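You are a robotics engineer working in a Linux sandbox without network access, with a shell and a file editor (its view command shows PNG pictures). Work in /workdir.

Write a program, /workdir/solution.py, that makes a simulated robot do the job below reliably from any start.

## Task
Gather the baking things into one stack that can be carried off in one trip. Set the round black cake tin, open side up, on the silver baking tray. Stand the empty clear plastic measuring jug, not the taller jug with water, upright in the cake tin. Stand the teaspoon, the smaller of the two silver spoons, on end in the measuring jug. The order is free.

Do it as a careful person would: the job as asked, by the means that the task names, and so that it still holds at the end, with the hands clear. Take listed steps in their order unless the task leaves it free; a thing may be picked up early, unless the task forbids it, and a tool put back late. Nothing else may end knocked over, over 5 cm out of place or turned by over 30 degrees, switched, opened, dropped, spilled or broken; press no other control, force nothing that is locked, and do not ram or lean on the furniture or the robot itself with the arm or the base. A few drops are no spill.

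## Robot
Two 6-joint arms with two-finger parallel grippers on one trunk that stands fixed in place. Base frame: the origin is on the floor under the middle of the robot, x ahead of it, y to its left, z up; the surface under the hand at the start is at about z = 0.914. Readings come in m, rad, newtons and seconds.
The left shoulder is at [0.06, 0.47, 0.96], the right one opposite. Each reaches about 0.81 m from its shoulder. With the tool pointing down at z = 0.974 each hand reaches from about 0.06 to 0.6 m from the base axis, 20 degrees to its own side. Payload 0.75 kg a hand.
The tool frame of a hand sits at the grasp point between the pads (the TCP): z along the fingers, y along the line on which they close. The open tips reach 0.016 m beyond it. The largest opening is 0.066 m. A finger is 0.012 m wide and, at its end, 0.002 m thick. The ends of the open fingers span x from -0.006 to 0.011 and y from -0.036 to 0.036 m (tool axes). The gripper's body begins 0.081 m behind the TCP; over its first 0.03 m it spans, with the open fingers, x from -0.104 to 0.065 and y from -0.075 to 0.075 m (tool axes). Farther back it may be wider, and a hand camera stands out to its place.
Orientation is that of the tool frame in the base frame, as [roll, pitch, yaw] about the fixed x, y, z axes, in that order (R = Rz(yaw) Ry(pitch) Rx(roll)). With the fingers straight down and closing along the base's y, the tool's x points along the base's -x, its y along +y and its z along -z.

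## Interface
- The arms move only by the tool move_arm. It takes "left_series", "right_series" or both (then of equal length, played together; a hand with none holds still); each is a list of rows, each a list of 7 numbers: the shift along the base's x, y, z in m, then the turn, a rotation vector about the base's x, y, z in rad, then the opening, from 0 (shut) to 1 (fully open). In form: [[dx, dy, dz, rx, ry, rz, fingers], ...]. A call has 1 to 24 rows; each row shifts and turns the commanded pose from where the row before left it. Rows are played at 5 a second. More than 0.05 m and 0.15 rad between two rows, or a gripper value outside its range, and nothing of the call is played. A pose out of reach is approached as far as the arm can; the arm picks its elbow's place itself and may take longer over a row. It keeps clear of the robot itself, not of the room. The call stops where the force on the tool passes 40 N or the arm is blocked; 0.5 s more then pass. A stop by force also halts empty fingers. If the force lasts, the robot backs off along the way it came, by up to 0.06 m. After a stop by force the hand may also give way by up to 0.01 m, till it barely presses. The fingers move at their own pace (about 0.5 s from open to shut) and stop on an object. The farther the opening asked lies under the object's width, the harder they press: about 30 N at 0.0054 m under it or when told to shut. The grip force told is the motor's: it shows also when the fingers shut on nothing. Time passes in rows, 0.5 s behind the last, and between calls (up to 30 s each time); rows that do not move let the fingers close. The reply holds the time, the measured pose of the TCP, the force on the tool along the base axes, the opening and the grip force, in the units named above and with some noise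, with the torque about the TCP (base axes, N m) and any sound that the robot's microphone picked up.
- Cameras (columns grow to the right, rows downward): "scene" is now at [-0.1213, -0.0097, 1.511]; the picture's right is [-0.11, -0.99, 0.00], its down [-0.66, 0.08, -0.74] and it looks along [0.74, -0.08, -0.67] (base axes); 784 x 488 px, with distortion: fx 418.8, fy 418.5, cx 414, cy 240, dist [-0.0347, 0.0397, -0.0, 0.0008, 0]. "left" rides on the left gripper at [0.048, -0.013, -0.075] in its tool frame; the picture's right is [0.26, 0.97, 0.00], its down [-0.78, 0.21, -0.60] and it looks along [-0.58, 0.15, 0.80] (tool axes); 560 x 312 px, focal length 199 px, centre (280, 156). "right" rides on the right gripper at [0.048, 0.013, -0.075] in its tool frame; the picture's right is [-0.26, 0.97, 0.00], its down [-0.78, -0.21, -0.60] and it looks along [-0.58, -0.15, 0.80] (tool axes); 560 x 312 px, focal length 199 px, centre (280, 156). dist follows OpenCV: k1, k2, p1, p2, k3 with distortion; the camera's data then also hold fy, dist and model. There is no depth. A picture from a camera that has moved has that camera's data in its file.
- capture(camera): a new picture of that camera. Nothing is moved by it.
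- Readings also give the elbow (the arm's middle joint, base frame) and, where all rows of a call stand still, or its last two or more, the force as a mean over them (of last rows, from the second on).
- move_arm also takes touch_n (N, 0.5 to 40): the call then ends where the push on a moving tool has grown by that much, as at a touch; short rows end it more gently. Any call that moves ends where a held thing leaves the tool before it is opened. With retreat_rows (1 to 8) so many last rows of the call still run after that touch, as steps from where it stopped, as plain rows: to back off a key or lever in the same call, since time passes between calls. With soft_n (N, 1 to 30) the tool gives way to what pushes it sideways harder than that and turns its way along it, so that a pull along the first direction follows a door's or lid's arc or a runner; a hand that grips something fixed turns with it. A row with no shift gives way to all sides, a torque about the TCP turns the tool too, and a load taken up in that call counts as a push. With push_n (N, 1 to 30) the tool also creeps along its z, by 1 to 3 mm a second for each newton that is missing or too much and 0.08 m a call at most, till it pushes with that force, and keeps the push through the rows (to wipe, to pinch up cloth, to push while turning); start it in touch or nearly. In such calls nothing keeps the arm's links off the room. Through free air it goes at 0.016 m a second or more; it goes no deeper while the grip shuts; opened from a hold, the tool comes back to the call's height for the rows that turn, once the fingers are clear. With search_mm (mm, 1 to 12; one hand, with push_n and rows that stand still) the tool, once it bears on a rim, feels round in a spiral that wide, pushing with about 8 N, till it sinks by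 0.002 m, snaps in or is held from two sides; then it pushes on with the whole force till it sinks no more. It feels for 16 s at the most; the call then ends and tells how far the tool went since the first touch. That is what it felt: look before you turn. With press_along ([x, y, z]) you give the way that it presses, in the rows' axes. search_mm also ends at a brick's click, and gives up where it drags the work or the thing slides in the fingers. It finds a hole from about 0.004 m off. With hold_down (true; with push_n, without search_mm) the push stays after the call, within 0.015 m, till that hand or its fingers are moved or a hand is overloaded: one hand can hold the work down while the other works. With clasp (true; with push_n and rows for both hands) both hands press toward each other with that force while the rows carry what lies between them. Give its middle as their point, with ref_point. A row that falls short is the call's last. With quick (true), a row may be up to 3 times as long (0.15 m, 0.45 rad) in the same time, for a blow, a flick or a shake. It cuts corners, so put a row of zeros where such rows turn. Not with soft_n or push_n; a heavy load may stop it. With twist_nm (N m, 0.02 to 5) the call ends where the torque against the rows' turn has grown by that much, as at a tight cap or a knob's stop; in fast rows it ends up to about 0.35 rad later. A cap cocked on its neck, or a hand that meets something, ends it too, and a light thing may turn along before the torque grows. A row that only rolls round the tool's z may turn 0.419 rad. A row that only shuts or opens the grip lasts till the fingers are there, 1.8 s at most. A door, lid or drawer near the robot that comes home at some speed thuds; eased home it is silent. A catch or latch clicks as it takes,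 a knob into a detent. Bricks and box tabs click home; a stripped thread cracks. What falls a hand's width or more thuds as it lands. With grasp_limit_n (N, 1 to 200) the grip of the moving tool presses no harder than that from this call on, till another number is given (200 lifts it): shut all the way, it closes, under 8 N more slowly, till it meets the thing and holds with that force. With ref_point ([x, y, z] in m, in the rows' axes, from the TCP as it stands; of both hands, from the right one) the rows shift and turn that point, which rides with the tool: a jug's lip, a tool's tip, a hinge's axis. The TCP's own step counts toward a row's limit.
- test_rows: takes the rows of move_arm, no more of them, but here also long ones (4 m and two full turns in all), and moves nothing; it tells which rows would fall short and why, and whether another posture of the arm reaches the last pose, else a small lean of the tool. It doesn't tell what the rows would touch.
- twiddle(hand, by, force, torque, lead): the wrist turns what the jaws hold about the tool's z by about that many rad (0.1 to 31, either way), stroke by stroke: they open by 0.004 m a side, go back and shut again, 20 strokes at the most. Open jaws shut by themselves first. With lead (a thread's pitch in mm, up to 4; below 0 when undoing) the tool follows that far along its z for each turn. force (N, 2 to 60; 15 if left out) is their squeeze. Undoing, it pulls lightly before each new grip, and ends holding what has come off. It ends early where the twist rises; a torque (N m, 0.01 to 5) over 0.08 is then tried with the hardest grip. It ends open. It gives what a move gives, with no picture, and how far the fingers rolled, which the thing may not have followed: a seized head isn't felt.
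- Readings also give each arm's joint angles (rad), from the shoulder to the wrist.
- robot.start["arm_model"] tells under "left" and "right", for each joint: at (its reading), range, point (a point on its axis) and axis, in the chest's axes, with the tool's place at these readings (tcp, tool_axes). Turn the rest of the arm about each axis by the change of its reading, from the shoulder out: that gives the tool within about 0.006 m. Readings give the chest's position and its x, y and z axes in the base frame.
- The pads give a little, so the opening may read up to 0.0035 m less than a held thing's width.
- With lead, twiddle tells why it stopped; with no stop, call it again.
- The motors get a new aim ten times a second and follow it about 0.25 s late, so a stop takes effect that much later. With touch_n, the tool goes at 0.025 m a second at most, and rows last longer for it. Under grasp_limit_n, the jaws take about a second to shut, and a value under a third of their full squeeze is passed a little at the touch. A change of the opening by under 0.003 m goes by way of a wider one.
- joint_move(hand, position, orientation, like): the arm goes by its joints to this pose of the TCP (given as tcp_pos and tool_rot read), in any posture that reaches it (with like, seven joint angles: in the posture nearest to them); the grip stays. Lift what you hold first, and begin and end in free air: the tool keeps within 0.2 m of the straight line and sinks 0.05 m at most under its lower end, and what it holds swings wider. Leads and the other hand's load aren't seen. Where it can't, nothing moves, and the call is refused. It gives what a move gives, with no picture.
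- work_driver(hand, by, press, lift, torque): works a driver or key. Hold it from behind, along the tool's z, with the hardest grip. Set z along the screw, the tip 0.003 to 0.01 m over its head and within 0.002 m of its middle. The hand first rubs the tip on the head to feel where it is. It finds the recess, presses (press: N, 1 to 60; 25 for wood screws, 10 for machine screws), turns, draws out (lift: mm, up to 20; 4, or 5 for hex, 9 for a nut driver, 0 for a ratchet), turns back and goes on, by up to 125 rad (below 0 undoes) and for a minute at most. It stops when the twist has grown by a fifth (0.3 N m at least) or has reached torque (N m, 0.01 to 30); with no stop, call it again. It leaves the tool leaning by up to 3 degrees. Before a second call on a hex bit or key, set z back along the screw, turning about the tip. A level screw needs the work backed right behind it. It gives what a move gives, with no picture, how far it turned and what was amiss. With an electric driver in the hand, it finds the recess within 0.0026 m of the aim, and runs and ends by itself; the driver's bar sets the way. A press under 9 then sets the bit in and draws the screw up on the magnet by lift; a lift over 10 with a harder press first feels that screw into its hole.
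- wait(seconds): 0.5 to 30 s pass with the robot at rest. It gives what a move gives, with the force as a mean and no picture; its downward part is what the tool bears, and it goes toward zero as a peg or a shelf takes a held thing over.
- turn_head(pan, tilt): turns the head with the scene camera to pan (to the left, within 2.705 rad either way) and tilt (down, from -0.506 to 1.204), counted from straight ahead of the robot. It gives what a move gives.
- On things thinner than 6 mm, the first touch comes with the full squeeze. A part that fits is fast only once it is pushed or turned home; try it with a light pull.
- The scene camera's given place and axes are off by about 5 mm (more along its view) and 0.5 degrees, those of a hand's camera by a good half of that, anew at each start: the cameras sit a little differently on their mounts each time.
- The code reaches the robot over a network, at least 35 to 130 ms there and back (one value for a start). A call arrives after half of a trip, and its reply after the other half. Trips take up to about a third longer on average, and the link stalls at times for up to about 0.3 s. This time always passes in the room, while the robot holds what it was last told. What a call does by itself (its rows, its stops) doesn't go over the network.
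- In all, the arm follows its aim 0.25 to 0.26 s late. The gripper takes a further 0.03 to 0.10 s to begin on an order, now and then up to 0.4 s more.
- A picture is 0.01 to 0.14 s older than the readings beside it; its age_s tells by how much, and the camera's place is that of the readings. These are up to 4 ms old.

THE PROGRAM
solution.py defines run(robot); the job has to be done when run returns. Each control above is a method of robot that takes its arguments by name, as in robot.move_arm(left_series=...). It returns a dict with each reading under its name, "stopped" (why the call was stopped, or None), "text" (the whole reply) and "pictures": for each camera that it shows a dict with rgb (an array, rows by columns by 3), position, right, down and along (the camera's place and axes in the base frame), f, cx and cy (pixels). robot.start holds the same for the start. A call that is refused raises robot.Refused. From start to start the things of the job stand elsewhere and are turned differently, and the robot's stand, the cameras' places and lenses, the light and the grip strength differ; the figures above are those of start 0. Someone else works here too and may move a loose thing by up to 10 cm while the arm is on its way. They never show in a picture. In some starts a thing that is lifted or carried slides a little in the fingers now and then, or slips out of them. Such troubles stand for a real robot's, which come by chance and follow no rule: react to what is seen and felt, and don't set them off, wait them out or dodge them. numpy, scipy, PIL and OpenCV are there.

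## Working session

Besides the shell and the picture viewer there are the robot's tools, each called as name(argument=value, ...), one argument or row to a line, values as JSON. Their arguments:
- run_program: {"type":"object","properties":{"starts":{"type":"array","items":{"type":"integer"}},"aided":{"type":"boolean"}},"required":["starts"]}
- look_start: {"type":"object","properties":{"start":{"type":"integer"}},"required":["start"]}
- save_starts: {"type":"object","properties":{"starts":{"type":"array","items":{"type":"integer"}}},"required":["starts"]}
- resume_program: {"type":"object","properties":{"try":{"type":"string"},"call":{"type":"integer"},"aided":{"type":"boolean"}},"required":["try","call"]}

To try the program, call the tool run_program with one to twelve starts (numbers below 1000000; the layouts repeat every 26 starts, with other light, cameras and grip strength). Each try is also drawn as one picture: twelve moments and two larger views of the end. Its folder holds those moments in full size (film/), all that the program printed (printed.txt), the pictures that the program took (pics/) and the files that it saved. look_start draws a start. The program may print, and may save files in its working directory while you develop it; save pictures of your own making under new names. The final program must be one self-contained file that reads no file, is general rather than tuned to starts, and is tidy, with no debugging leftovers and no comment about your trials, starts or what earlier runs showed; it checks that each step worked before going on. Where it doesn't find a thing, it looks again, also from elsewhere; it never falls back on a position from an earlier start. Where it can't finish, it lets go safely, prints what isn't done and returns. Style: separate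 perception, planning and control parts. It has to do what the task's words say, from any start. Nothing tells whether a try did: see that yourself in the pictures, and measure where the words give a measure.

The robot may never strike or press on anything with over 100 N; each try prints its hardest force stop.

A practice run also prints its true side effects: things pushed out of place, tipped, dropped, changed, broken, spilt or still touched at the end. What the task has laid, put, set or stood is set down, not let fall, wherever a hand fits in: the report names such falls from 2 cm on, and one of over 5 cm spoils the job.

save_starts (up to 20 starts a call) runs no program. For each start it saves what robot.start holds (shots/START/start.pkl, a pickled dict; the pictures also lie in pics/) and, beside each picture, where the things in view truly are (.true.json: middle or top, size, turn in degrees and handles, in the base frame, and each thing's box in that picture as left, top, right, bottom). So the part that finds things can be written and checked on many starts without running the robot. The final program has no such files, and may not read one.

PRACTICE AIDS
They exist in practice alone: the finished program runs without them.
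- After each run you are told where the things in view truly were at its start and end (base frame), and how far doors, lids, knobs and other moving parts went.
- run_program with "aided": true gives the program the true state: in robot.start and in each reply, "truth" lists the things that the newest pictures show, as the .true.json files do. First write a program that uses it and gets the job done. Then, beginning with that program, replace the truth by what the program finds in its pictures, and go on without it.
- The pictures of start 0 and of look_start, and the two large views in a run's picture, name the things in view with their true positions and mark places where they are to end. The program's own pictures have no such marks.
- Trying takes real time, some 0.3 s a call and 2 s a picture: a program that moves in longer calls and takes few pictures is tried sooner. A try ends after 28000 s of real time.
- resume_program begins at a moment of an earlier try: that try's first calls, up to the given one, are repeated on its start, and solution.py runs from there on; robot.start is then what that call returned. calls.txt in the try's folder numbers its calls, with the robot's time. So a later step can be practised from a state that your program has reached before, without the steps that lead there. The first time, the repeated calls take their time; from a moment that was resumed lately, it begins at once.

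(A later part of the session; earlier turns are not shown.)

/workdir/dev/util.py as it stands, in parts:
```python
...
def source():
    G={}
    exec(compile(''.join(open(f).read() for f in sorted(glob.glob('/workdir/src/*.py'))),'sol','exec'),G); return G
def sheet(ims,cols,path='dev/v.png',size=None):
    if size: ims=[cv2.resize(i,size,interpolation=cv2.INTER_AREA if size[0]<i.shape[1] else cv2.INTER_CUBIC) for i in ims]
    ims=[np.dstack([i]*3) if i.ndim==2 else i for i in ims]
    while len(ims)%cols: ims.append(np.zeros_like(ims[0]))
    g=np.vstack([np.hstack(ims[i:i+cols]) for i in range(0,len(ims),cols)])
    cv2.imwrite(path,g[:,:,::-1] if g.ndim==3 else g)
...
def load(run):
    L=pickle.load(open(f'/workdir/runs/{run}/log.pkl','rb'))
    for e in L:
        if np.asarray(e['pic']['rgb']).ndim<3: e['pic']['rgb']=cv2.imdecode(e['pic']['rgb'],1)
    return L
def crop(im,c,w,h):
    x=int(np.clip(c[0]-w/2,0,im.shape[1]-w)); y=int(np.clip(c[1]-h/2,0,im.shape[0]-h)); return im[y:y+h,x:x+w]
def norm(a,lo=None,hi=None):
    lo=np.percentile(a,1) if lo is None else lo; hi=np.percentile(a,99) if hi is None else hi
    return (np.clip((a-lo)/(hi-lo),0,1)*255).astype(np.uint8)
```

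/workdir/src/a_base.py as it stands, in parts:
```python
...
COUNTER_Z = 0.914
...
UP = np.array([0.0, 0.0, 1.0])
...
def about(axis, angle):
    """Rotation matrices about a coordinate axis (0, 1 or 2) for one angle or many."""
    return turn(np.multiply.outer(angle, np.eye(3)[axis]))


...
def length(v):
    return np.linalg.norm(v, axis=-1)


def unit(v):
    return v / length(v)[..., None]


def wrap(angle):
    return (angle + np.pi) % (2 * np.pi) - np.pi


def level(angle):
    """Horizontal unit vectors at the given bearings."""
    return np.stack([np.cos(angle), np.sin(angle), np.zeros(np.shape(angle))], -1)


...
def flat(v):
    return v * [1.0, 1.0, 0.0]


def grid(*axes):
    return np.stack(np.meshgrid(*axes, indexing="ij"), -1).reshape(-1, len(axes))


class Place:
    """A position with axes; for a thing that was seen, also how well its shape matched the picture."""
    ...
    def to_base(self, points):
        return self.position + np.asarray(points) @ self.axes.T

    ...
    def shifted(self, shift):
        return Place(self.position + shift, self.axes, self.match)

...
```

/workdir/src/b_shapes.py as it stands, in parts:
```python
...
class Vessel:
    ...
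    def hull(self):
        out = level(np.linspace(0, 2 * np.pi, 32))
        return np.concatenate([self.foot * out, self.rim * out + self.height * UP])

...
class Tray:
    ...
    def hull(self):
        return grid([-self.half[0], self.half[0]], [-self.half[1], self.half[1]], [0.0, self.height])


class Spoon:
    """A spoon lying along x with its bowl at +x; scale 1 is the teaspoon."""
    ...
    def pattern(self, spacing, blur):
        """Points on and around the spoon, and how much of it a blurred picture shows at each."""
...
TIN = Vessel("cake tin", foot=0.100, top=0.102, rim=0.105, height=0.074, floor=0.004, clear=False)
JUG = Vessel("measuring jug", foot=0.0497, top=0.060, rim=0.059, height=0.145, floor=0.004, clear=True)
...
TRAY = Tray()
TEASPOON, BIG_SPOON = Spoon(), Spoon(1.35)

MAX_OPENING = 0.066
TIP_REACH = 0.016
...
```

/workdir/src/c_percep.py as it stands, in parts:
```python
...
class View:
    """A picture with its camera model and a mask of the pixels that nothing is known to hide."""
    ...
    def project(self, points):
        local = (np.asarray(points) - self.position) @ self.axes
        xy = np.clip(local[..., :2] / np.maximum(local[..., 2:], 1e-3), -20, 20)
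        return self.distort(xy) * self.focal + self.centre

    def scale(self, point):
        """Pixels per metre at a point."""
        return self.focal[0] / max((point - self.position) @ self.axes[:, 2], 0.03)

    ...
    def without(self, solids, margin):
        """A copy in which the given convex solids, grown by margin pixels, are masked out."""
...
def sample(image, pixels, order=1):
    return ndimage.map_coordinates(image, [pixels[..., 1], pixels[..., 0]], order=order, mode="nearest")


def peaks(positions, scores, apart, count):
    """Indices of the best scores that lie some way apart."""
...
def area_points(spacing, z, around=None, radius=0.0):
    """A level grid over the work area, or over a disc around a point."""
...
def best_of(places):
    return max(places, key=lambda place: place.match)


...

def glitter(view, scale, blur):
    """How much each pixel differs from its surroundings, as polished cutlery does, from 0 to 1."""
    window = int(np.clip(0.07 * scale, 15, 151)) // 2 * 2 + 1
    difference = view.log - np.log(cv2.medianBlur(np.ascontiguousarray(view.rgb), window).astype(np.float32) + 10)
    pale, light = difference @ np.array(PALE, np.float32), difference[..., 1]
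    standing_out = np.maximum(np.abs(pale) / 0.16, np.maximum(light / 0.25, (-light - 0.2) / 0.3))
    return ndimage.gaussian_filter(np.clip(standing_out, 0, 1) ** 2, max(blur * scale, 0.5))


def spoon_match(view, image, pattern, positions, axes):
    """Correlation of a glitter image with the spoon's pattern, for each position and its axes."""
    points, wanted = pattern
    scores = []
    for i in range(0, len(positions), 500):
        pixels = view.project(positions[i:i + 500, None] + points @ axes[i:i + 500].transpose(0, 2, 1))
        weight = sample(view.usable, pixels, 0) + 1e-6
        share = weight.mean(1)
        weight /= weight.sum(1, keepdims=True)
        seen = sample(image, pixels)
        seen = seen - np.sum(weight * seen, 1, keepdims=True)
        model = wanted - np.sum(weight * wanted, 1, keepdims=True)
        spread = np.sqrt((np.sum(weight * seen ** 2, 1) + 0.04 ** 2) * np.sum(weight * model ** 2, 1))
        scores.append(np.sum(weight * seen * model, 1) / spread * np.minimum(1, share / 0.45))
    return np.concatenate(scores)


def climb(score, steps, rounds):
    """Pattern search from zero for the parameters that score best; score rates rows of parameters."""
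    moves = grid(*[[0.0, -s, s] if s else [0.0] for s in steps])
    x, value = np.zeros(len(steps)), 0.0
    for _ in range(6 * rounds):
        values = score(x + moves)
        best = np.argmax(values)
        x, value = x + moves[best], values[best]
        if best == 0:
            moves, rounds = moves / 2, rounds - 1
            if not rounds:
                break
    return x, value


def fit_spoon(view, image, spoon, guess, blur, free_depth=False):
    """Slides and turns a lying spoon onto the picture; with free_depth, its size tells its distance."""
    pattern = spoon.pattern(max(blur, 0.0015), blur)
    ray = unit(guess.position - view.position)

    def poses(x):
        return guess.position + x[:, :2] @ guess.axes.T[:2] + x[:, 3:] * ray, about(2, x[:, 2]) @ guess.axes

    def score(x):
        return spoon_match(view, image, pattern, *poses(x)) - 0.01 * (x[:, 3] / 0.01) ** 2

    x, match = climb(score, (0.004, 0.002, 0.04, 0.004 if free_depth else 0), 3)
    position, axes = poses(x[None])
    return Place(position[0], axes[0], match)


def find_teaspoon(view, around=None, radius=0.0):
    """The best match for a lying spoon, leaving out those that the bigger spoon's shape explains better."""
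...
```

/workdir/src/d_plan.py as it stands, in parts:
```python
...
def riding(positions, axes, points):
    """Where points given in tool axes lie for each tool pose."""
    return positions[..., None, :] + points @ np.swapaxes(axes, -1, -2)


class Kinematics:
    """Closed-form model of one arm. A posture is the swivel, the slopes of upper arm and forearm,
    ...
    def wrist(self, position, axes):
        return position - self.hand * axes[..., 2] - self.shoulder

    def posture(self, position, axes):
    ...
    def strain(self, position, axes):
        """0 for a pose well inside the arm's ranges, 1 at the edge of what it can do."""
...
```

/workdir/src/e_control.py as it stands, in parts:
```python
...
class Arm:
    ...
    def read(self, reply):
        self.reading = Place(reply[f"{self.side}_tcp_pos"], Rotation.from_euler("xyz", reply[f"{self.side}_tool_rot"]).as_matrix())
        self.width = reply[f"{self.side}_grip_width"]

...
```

View /workdir/dev/v.png

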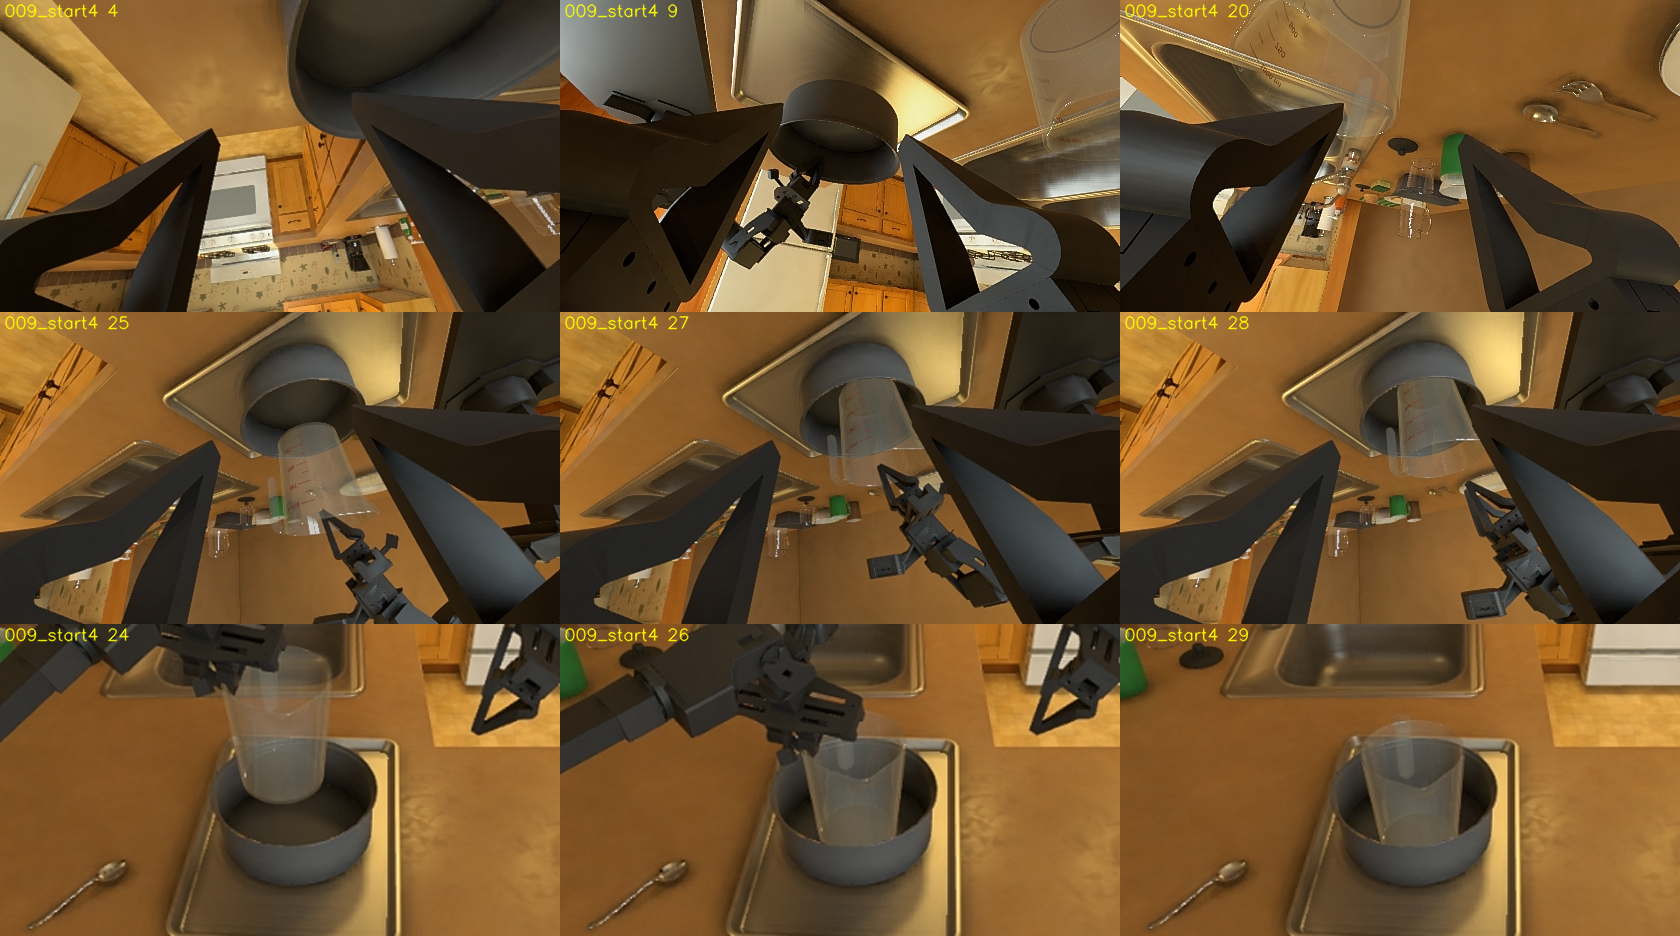

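```bash
cd /workdir && cat runs/009_start2/out.txt | cut -c1-210 | sed -n '43,56p'
```

```text
24 38.2 r settle/move 479,-38,983 off -2,0,-8 Fz 4.4 w 3.0  tin[479,58,977 y-98 t1 f937]
25 PIC 10 scene work/transfer/scene tin[478,58,976 y-98 t1 f936]
26 PIC 11 left sight/hand_view/look tin[478,58,975 y-98 t1 f935]
  = find_from_hand baking tray <486,48,900 y5 t0 m0.68>
  = find_held cake tin <453,57,950 y-9 t3 m0.82>
27 40.5 r settle/move 489,-37,961 off -7,6,6 Fz 18.7 w 3.1  tin[486,60,961 y-96 t3 f917]
28 41.5 r settle/move 490,-37,961 off -9,11,21 Fz 11.1 w 3.1  tin[489,59,961 y-97 t3 f917]
SETBACK the right hand did not get where it was sent
29 45.2 l travel/move 247,592,1212 off 3,2,2 Fz 7.6 w 65.9  tin[491,59,961 y-98 t3 f917]
30 49.7 r travel/move 255,-607,1188 off 3,-2,-1 Fz 9.3 w 65.5  tin[559,-170,967 y-103 t7 f913] tray[508,-66,923 y5 t0 f914]
31 PIC 12 scene work/survey/scene 
  = find_vessel cake tin <562,-174,914 y0 t0 m0.92>
  = find_tray  <499,-69,914 y4 t0 m0.97>
  = find_vessel measuring jug <542,375,914 y0 t0 m0.88>
```

```bash
cd /workdir && cat dev/t6.py; python3 - <<'E'
import json,glob
f=sorted(glob.glob('shots/6/pics/*scene*.true.json'))[0]; print(f); print(open(f).read()[:900].replace('\n','').replace('  ',''))
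E
cat > dev/t10.py <<'E'
from dev.util import *
from scipy import ndimage
G=source(); ims=[]
def truth(s):
    T=json.load(open(sorted(glob.glob(f'shots/{s}/pics/*scene*.true.json'))[0])); T=T if isinstance(T,list) else T['things']
    return {t['name']+('_top' if 'top' in t else ''):t for t in T}
def feats(v,scale):
    rgb=v.rgb; L=ndimage.gaussian_filter(np.log(rgb.astype(np.float32)+3),(0.5,0.5,0))
    w=int(np.clip(0.09*scale,15,151))//2*2+1
    D=L-np.log(cv2.medianBlur(np.ascontiguousarray(rgb),w).astype(np.float32)+3)
    k=int(0.014*scale)//2*2+1; K=cv2.getStructuringElement(cv2.MORPH_ELLIPSE,(k,k))
    g=np.ascontiguousarray(L[...,1])
    return D[...,2]-D[...,0], D[...,1]-D[...,0], cv2.morphologyEx(g,cv2.MORPH_CLOSE,K)-cv2.morphologyEx(g,cv2.MORPH_OPEN,K)
if __name__=='__main__':
  for s in (4,6,11,12,18,22,24,25,28,1):
    S=pickle.load(open(f'shots/{s}/start.pkl','rb')); v=G['View'](S['pictures']['scene']); T=truth(s)
    if 'teaspoon' not in T: continue
    p=np.array(T['teaspoon']['centre']); c=v.project(p); a,b,t=feats(v,v.scale(p))
    for im in (v.rgb,norm(a,-0.5,0.5),norm(b,-0.25,0.25),norm(t,0,0.6)): ims.append(lab(up(crop(im,c,110,90),1.8),s))
  sheet(ims,8)
E
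python3 -m dev.t10
```

```text
from dev.util import *
import time
exec(''.join(open(f'src/{n}.py').read() for n in ('a_base','b_shapes','c_percep')))
for s in list(range(32))+[52,53]:
    st=pickle.load(open(f'shots/{s}/start.pkl','rb')); T={}
    for c in ('scene','left','right'):
        for t in json.load(open(f'shots/{s}/pics/000_{c}.true.json'))['things']: T[t['name'] if 'centre' in t else 'jb']=t
    v=View(st['pictures']['scene']); out=[]; t0=time.time()
    for n,f in (('cake tin',lambda:find_vessel(v,TIN)),('baking tray',lambda:find_tray(v)),('jb',lambda:find_vessel(v,JUG)),('teaspoon',lambda:find_teaspoon(v))):
        if n not in T: continue
        p=f(); tr=np.array(T[n].get('centre',T[n].get('top'))); tr[2]=.914
        e=np.round((p.position-tr)*1000).astype(int)
        dy=np.degrees(wrap(p.yaw-np.radians(T[n]['yaw'])))
        out.append(f"{p.match:.2f} {e[0]},{e[1]},{e[2]}"+(f" {dy:.0f}d" if n=='teaspoon' else ''))
    print(s,' | '.join(out),f'{time.time()-t0:.0f}s')
shots/6/pics/000_scene.true.json
{"time_s": 0.0, "things": [{"name": "cake tin", "centre": [0.533, -0.281, 0.951], "size": [0.21, 0.207, 0.075], "yaw": 159.0, "tilt": 0, "foot_top_z": [0.914, 0.989], "box": [482, 204, 589, 295]}, {"name": "baking tray", "centre": [0.5, 0.05, 0.923], "size": [0.39, 0.27, 0.018], "yaw": 0.0, "tilt": 0, "foot_top_z": [0.914, 0.932], "box": [291, 213, 449, 354]}, {"name": "measuring jug", "centre": [0.602, 0.267, 0.986], "size": [0.173, 0.12, 0.145], "yaw": -179.0, "tilt": 0, "foot_top_z": [0.914, 1.059], "handles": [[0.522, 0.265, 0.994]], "box": [247, 180, 303, 261]}, {"name": "teaspoon", "centre": [0.338, 0.225, 0.921], "size": [0.14, 0.029, 0.014], "yaw": -3.0, "tilt": 0, "foot_top_z": [0.914, 0.928], "handles": [[0.319, 0.226, 0.921]], "box": [258, 310,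 286, 378]}, {"name": "measuring jug", "top": [0.617, 0.267, 0.918], "size": [0.072, 0.072], "yaw": -179.0}]}
```

View /workdir/dev/v.png

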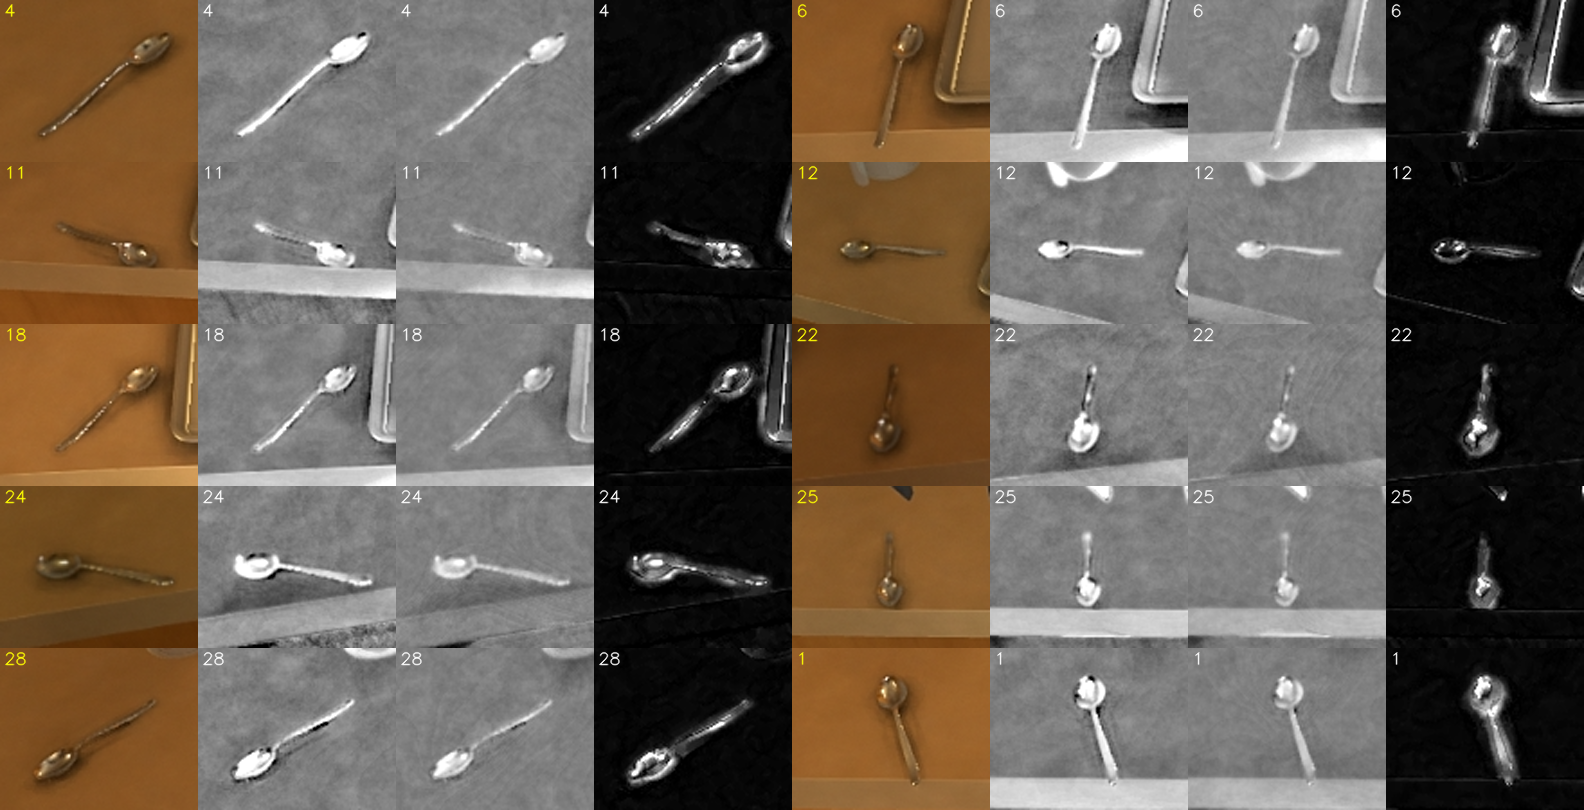

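```bash
cd /workdir && python3 - <<'E'
p='src/c_percep.py';s=open(p).read()
a=s.index('def glitter('); b=s.index('def spoon_match(')
s=s[:a]+'''def silver(view, scale, blur):
    """How much greyer than the wood around it each pixel of a narrow thing is, from 0 to 1. Shadows do not count."""
    log = np.log(ndimage.gaussian_filter(view.rgb.astype(np.float32), (0.5, 0.5, 0)) + 3)
    grey = log @ np.array([-1.5, 1.0, 0.5], np.float32)
    window = int(0.05 * scale) + 1
    ground = ndimage.grey_opening(ndimage.median_filter(grey, 5), (window, window))
    return ndimage.gaussian_filter(np.clip((np.abs(grey - ground - 0.02) - 0.04) / 0.14, 0, 1), blur * scale)


'''+s[b:]
s=s.replace('glitter(','silver(').replace('a glitter image','an image')
open(p,'w').write(s)
E
cat > dev/t6.py <<'E'
from dev.util import *
import time
from multiprocessing import Pool
globals().update(source())
def one(s):
    st=pickle.load(open(f'shots/{s}/start.pkl','rb')); T={}
    for c in ('scene','left','right'):
        for t in json.load(open(f'shots/{s}/pics/000_{c}.true.json'))['things']: T[t['name'] if 'centre' in t else 'jb']=t
    v=View(st['pictures']['scene']); t0=time.time()
    if 'teaspoon' not in T: return f'{s} none'
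    tr=np.array(T['teaspoon']['centre']); tr[2]=.914; P=Place(tr,about(2,np.radians(T['teaspoon']['yaw'])))
    p=find_teaspoon(v); e=np.round((p.position-tr)*1000).astype(int); dy=np.degrees(wrap(p.yaw-P.yaw))
    q=find_teaspoon(v.without([P.to_base(grid([-.08,.08],[-.025,.025],[0]))],3))
    return f"{s} {p.match:.2f} {e[0]},{e[1]} {dy:.0f}d  false {q.match:.2f} at {np.round(q.position[:2],2)}"
if __name__=='__main__':
    R=Pool(4).map(one,list(range(32))+[52,53])
    for i in range(0,len(R),2): print(' || '.join(R[i:i+2]))
E
nproc; time python3 -m dev.t6
```

```text
2
0 0.90 0,-2 1d  false 0.71 at [0.59 0.12] || 1 0.75 7,-6 0d  false 0.70 at [ 0.89 -0.21]
2 0.90 -6,-4 -2d  false 0.72 at [0.47 0.39] || 3 0.86 -3,0 -3d  false 0.71 at [0.73 0.7 ]
4 0.91 1,-7 3d  false 0.69 at [0.23 0.54] || 5 0.90 1,4 -1d  false 0.67 at [0.64 0.62]
6 0.72 41,472 -91d  false 0.72 at [0.38 0.7 ] || 7 0.91 -1,-3 -1d  false 0.76 at [0.87 0.58]
8 0.88 -5,-1 3d  false 0.73 at [0.68 0.17] || 9 0.91 0,-9 -1d  false 0.69 at [0.58 0.34]
10 0.91 5,-5 0d  false 0.73 at [0.55 0.21] || 11 0.71 219,85 -40d  false 0.71 at [0.53 0.37]
12 0.93 -8,-4 -0d  false 0.71 at [0.48 0.48] || 13 0.91 -3,0 0d  false 0.71 at [0.62 0.64]
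14 0.95 8,3 1d  false 0.77 at [0.63 0.13] || 15 0.94 13,1 1d  false 0.83 at [0.66 0.32]
16 0.83 0,13 1d  false 0.73 at [0.64 0.18] || 17 0.90 -6,10 -3d  false 0.70 at [ 0.93 -0.22]
18 0.94 0,-10 3d  false 0.73 at [ 0.76 -0.2 ] || 19 0.91 -1,-7 0d  false 0.85 at [0.53 0.32]
20 0.95 11,6 2d  false 0.67 at [0.23 0.53] || 21 0.91 6,3 0d  false 0.71 at [0.66 0.31]
22 0.89 4,5 -1d  false 0.70 at [0.32 0.65] || 23 0.95 -6,6 0d  false 0.73 at [ 0.89 -0.24]
24 0.89 -3,-3 1d  false 0.65 at [0.66 0.58] || 25 0.84 9,6 0d  false 0.66 at [0.72 0.65]
26 0.92 -13,-2 2d  false 0.69 at [ 0.33 -0.5 ] || 27 0.74 8,2 0d  false 0.70 at [0.63 0.74]
28 0.87 -7,0 -2d  false 0.76 at [ 0.32 -0.4 ] || 29 0.83 5,2 -3d  false 0.70 at [0.51 0.17]
30 0.92 -4,-2 1d  false 0.72 at [0.61 0.17] || 31 0.93 -6,-4 -1d  false 0.71 at [ 0.34 -0.42]
52 0.90 -3,2 1d  false 0.73 at [0.58 0.29] || 53 0.74 -1,-8 0d  false 0.68 at [0.61 0.73]
real	0m55.505s
user	1m45.730s
sys	0m3.382s
```

```bash
cd /workdir && cat > dev/t11.py <<'E'
from dev.util import *
from dev.t10 import truth
G=source(); ims=[]
for s,p in ((1,0),(6,0),(11,0),(25,0),(16,0),(29,0),(3,(.73,.7)),(4,(.23,.54)),(6,(.38,.7)),(12,(.48,.48)),(13,(.62,.64)),(22,(.32,.65)),(27,(.63,.74)),(28,(.32,-.4)),(18,(.76,-.2)),(24,(.66,.58))):
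    S=pickle.load(open(f'shots/{s}/start.pkl','rb')); v=G['View'](S['pictures']['scene']); T=truth(s)
    p=np.array(T['teaspoon']['centre'] if not p else p+(0.92,)); c=v.project(p); a=G['silver'](v,v.scale(np.array([.53,.03,.92])),0.001)
    for im in (v.rgb,norm(a,0,1)): ims.append(lab(up(crop(im,c,110,90),1.8),s))
sheet(ims,8)
E
python3 -m dev.t11
```

```text
(no output)
```

View /workdir/dev/v.png

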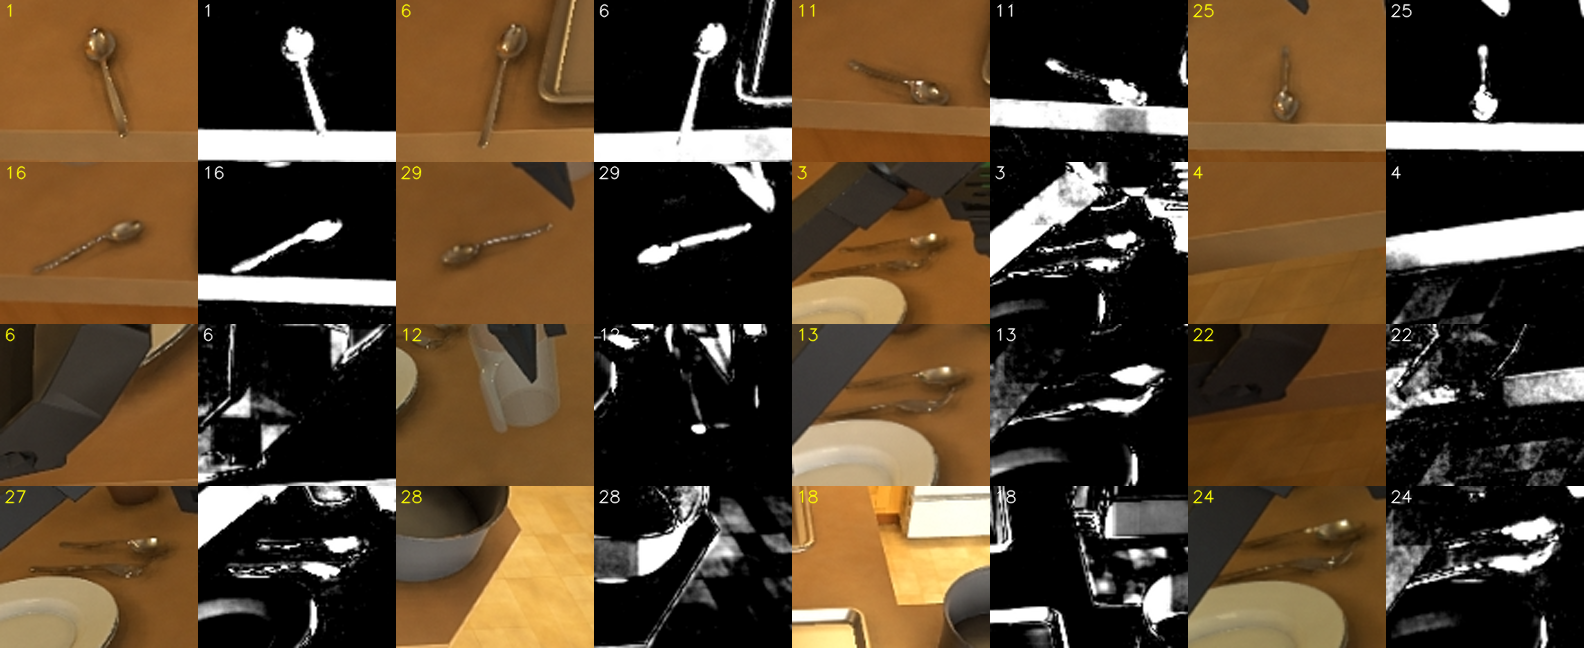

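```bash
cd /workdir && python3 - <<'E'
p='src/c_percep.py';s=open(p).read()
a=s.index('def silver('); b=s.index('def climb(')
s=s[:a]+'''class Silhouettes:
    """What a view shows of narrow things that are greyer than the counter's wood. Shadows do not count."""

    def __init__(self, view, point):
        self.view, self.scale = view, view.scale(point)
        log = np.log(ndimage.gaussian_filter(view.rgb.astype(np.float32), (0.5, 0.5, 0)) + 3)
        grey = log @ np.array([-1.5, 1.0, 0.5], np.float32)
        smooth, wide, long = cv2.medianBlur(grey, 5), int(0.05 * self.scale) + 1, int(0.11 * self.scale)
        ground = ndimage.grey_opening(smooth, (wide, wide))
        pixels = view.project(area_points(0.01, COUNTER_Z, point, 0.3))
        wood = np.percentile(sample(ground, pixels)[sample(view.usable, pixels, 0) > 0], 20)
        self.usable = view.usable * (ground < wood + 0.3)
        for end in np.round(long * level(np.radians(np.arange(0, 180, 5)))[:, :2]).astype(int):
            line = cv2.line(np.zeros((2 * long + 1,) * 2, np.uint8), (long - end).tolist(), (long + end).tolist(), 1)
            ground = np.maximum(ground, cv2.dilate(cv2.erode(smooth, line, borderValue=-9), line[::-1, ::-1]))
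        self.image = np.clip((np.abs(grey - ground - 0.02) - 0.04) / 0.14, 0, 1)

    def matcher(self, spoon, blur):
        """A function that correlates the silhouettes with a spoon lying at each of some positions and axes."""
        points, wanted = spoon.pattern(1.5 * blur, blur)
        image = ndimage.gaussian_filter(self.image, blur * self.scale)

        def match(positions, axes):
            pixels = self.view.project(riding(positions, axes, points))
            weight = sample(self.usable, pixels, 0) + 1e-6
            share = weight.mean(1)
            weight /= weight.sum(1, keepdims=True)
            seen = sample(image, pixels)
            seen = seen - np.sum(weight * seen, 1, keepdims=True)
            model = wanted - np.sum(weight * wanted, 1, keepdims=True)
            spread = np.sqrt((np.sum(weight * seen ** 2, 1) + 0.08 ** 2) * np.sum(weight * model ** 2, 1))
            return np.sum(weight * seen * model, 1) / spread * np.minimum(1, share / 0.8)

        return match


'''+s[b:]
a=s.index('def fit_spoon(')
s=s[:a]+'''def fit_spoon(silhouettes, spoon, guess, free_depth=False):
    """Slides and turns a lying spoon onto the picture; with free_depth, its size tells its distance."""
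    match = silhouettes.matcher(spoon, max(0.8 / silhouettes.scale, 0.001))
    ray = unit(guess.position - silhouettes.view.position)

    def poses(x):
        return guess.position + x[:, :2] @ guess.axes.T[:2] + x[:, 3:] * ray, about(2, x[:, 2]) @ guess.axes

    x, value = climb(lambda x: match(*poses(x)) - 0.01 * (x[:, 3] / 0.01) ** 2, (0.004, 0.002, 0.04, 0.004 * free_depth), 3)
    position, axes = poses(x[None])
    return Place(position[0], axes[0], value)


def find_teaspoon(view, around=None, radius=0.0):
    """The best match for a lying spoon, leaving out those that the bigger spoon's shape explains better."""
    sites = area_points(0.006, COUNTER_Z + SPOON_BOWL[2], around, radius)
    silhouettes = Silhouettes(view, sites.mean(0))
    ring = level(np.arange(12) * np.pi / 6)
    inner, outer = (sample(silhouettes.image * silhouettes.usable, view.project(sites[:, None] + r * ring)).mean(1) for r in (0.008, 0.03))
    match = silhouettes.matcher(TEASPOON, 0.003)
    axes = about(2, np.radians(np.arange(0, 360, 4)))
    guesses = []
    for site in sites[peaks(sites, inner - outer, 0.005, 150)]:
        scores = match(site - axes @ SPOON_BOWL, axes)
        best = np.argmax(scores)
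        guesses.append(Place(site - axes[best] @ SPOON_BOWL, axes[best], scores[best]))
    found = []
    for i in peaks(np.array([g.position for g in guesses]), np.array([g.match for g in guesses]), 0.015, 6):
        small = fit_spoon(silhouettes, TEASPOON, guesses[i])
        big = fit_spoon(silhouettes, BIG_SPOON, small.shifted(-0.018 * small.axes[:, 0]))
        found.append(small if small.match > big.match else Place(small.position, small.axes))
    return best_of(found)
'''
open(p,'w').write(s)
p='src/b_shapes.py';s=open(p).read()
s=s.replace("TEASPOON, BIG_SPOON = Spoon(), Spoon(1.35)\n","TEASPOON, BIG_SPOON = Spoon(), Spoon(1.35)\nSPOON_BOWL = np.array([0.047, 0.0, 0.008])\n")
open(p,'w').write(s)
p='dev/t6.py';s=open(p).read()
s=s.replace("    p=find_teaspoon(v);","""    hid=[Place(flat(np.array(T[n].get('centre',T[n].get('top'))))+.914*UP,about(2,np.radians(T[n]['yaw']))).to_base(sh.hull()) for n,sh in (('cake tin',TIN),('baking tray',TRAY),('jb',JUG)) if n in T]
    v=v.without(hid,4)
    p=find_teaspoon(v);""")
open(p,'w').write(s)
E
time python3 -m dev.t6
```

```text
0 0.87 0,-2 1d  false 0.64 at [0.61 0.55] || 1 0.92 6,-7 -1d  false 0.73 at [0.62 0.73]
2 0.89 -6,-4 -2d  false 0.69 at [0.7  0.61] || 3 0.86 -3,0 -3d  false 0.75 at [0.73 0.7 ]
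4 0.91 1,-7 2d  false 0.49 at [ 0.39 -0.62] || 5 0.89 1,4 -1d  false 0.55 at [0.66 0.35]
6 0.92 2,-3 1d  false 0.56 at [ 0.66 -0.65] || 7 0.88 0,-4 -1d  false 0.61 at [ 0.88 -0.02]
8 0.87 -6,-1 3d  false 0.68 at [0.73 0.62] || 9 0.90 -1,-9 -2d  false 0.70 at [0.66 0.68]
10 0.87 5,-5 -0d  false 0.74 at [0.62 0.74] || 11 0.79 4,0 1d  false 0.71 at [0.66 0.59]
12 0.92 -8,-4 -0d  false 0.61 at [0.89 0.02] || 13 0.85 -4,0 0d  false 0.69 at [0.65 0.45]
14 0.93 8,3 1d  false 0.70 at [0.55 0.29] || 15 0.93 13,1 0d  false 0.64 at [0.72 0.44]
16 0.91 -2,13 2d  false 0.72 at [0.67 0.71] || 17 0.90 -6,10 -2d  false 0.72 at [0.69 0.32]
18 0.92 0,-10 2d  false 0.68 at [0.76 0.26] || 19 0.92 -1,-7 -0d  false 0.00 at [0.67 0.68]
20 0.94 10,6 2d  false 0.69 at [ 0.73 -0.2 ] || 21 0.90 6,3 0d  false 0.67 at [0.88 0.55]
22 0.87 5,5 -1d  false 0.61 at [0.58 0.28] || 23 0.91 -6,6 1d  false 0.70 at [0.62 0.65]
24 0.91 -3,-4 1d  false 0.66 at [ 0.62 -0.27] || 25 0.90 3,5 -0d  false 0.74 at [0.58 0.21]
26 0.89 -13,-2 2d  false 0.70 at [ 0.87 -0.07] || 27 0.91 5,0 -1d  false 0.71 at [0.63 0.74]
28 0.86 -8,1 -2d  false 0.66 at [0.64 0.3 ] || 29 0.84 5,2 -3d  false 0.62 at [ 0.96 -0.02]
30 0.91 -5,-1 1d  false 0.72 at [0.61 0.69] || 31 0.92 -6,-5 -1d  false 0.71 at [0.65 0.69]
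52 0.86 -3,3 1d  false 0.75 at [0.61 0.64] || 53 0.92 -4,-10 0d  false 0.73 at [0.61 0.74]
real	0m50.128s
user	1m37.433s
sys	0m1.562s
```

```bash
cd /workdir && sed -n '22,24p' runs/009_start4/calls.txt | cut -c1-900; ls runs/009_start4 runs/009_start4/film | head -30 | tr '\n' ' '
```

```text
22 36.8 s capture
23 38.6 s move_arm
24 42.2 s move_arm
runs/009_start4: calls.txt film film.png log.pkl out.txt pics printed.txt solution.py  runs/009_start4/film: 00_0s.png 01_12s.png 02_22s.png 03_29s.png 04_42s.png 05_55s.png 06_67s.png 07_84s.png 08_90s.png 09_103s.png 10_115s.png 11_123s.png 
```

```bash
cd /workdir && cat > dev/t12.py <<'E'
from dev.util import *
globals().update(source())
st=pickle.load(open('shots/4/start.pkl','rb')); K={s:Kinematics(st,s) for s in ('left','right')}
k=K['right']; print(k.upper,k.fore,k.hand,k.shoulder,k.bend_limit,k.roll_limit)
for r in ('009_start4','009_start2'):
  for i,e in enumerate(load(r)):
    if e['cam']!='scene': continue
    o=[]
    for s,a in e['arms'].items():
        w=length(K[s].wrist(a[0],a[1]))
        if w>0.5: o.append(f"{s} {w:.3f} {np.round(K[s].posture(a[0],a[1]),2)} strain {K[s].strain(a[0],a[1]):.2f}")
    if o: print(r,e['n'],*o)
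E
python3 -m dev.t12; cat dev/t8.py
```

```text
0.30582388722923526 0.30003793093540687 0.19980225223955808 [ 0.06   -0.4701  0.96  ] 2.19911 3.05433
009_start4 21 left 0.501 [-0.32  1.4   0.2  -0.42  1.48  0.94] strain 0.00 right 0.606 [ 0.89  0.43  0.38 -0.28  1.67  0.84] strain 1.17
009_start4 29 left 0.573 [-0.82  0.84  0.18 -0.15  1.62  0.89] strain 0.21
009_start4 33 left 0.553 [-0.85  0.78 -0.06 -0.16  1.34  0.93] strain 0.00
009_start4 35 left 0.574 [-0.85  0.76  0.11 -0.16  1.54  0.9 ] strain 0.24
009_start4 38 left 0.539 [-0.85  0.9  -0.05 -0.16  1.38  0.91] strain 0.00 right 0.546 [ 0.61  1.18  0.28  0.31  1.46 -0.66] strain 0.00
009_start4 41 left 0.515 [-0.83  0.96 -0.15 -0.2   1.19  0.96] strain 0.00 right 0.546 [ 0.61  1.18  0.28  0.31  1.46 -0.66] strain 0.00
009_start4 49 left 0.509 [ 0.55  1.74  0.6   0.06  2.   -0.01] strain 0.43
009_start4 52 left 0.525 [-0.23  1.18  0.14  0.17  1.14 -0.43] strain 0.00
009_start4 56 left 0.526 [-0.16  0.99 -0.04  0.12  0.87 -0.39] strain 0.00
009_start4 58 left 0.553 [-0.16  0.98  0.14  0.1   1.06 -0.36] strain 0.00
009_start4 61 left 0.576 [-0.8   0.96  0.34  0.29  1.42 -0.48] strain 0.30 right 0.553 [ 0.61  1.15  0.31  0.31  1.49 -0.63] strain 0.00
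009_start4 66 left 0.539 [-0.83  1.02  0.07  0.29  1.19 -0.6 ] strain 0.00 right 0.553 [ 0.61  1.15  0.31  0.31  1.49 -0.63] strain 0.00
009_start4 75 left 0.508 [ 0.66  1.76  0.6  -0.03  1.99  0.03] strain 0.41
009_start2 21 right 0.590 [ 0.91  0.64  0.18 -0.32  1.47  0.84] strain 0.71
009_start2 25 right 0.588 [ 0.89  0.6   0.12 -0.27  1.43  0.84] strain 0.65
009_start2 34 right 0.560 [ 0.41  0.92  0.14 -0.05  1.53  0.41] strain 0.00
from dev.util import *
import time
exec(''.join(open(f).read() for f in sorted(glob.glob('src/*.py'))))
st=pickle.load(open('shots/0/start.pkl','rb')); KL,KR=Kinematics(st,'left'),Kinematics(st,'right')
for s in range(26):
    T={}
    for c in ('scene','left','right'):
        for t in json.load(open(f'shots/{s}/pics/000_{c}.true.json'))['things']: T[t['name'] if 'centre' in t else 'jb']=t
    if 'jb' not in T: continue
    P={n:Place(flat(np.array(t.get('centre',t.get('top'))))+.914*UP,about(2,np.radians(t['yaw']))) for n,t in T.items()}
    th={TIN:P['cake tin'],TRAY:P['baking tray'],JUG:P['jb']}; o=[]; t0=time.time()
    try:
        m=plan_tin_place(th[TRAY],[KL.shoulder,KR.shoulder]); p=plan_transfer(KR,TIN,th[TIN],m,.045,th); th[TIN]=p.target
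        o.append(f"tin lean {np.pi-p.grip.tilt:.1f}")
        p=plan_transfer(KL,JUG,th[JUG],m+.004*UP,.099,th); th[JUG]=p.target
        o.append(f"jug lean {np.pi-p.grip.tilt:.1f} at {np.degrees(bearing(p.grip.position)):.0f} tip {p.tipping}")
        g=plan_spoon_grip(KL,P['teaspoon'],th); o.append(f"sp lean {np.pi-g.tilt:.2f} strain {KL.strain(g.position,g.axes):.1f}")
        h=g.relative(P['teaspoon']); hi,lo=plan_insertion(KL,h,th[JUG]); f=th[JUG].to_own(lo.carrying(h).to_base([.07,0,.008]))
        o.append(f"ins lean {np.pi-lo.tilt:.2f} hi {np.pi-hi.tilt:.2f} gap {f[2]-.004:.3f} r {length(flat(f)):.3f} str {KL.strain(lo.position,lo.axes):.1f}")
    except Setback as e: o.append(str(e))
    print(s,' | '.join(o),f'{time.time()-t0:.1f}')
```

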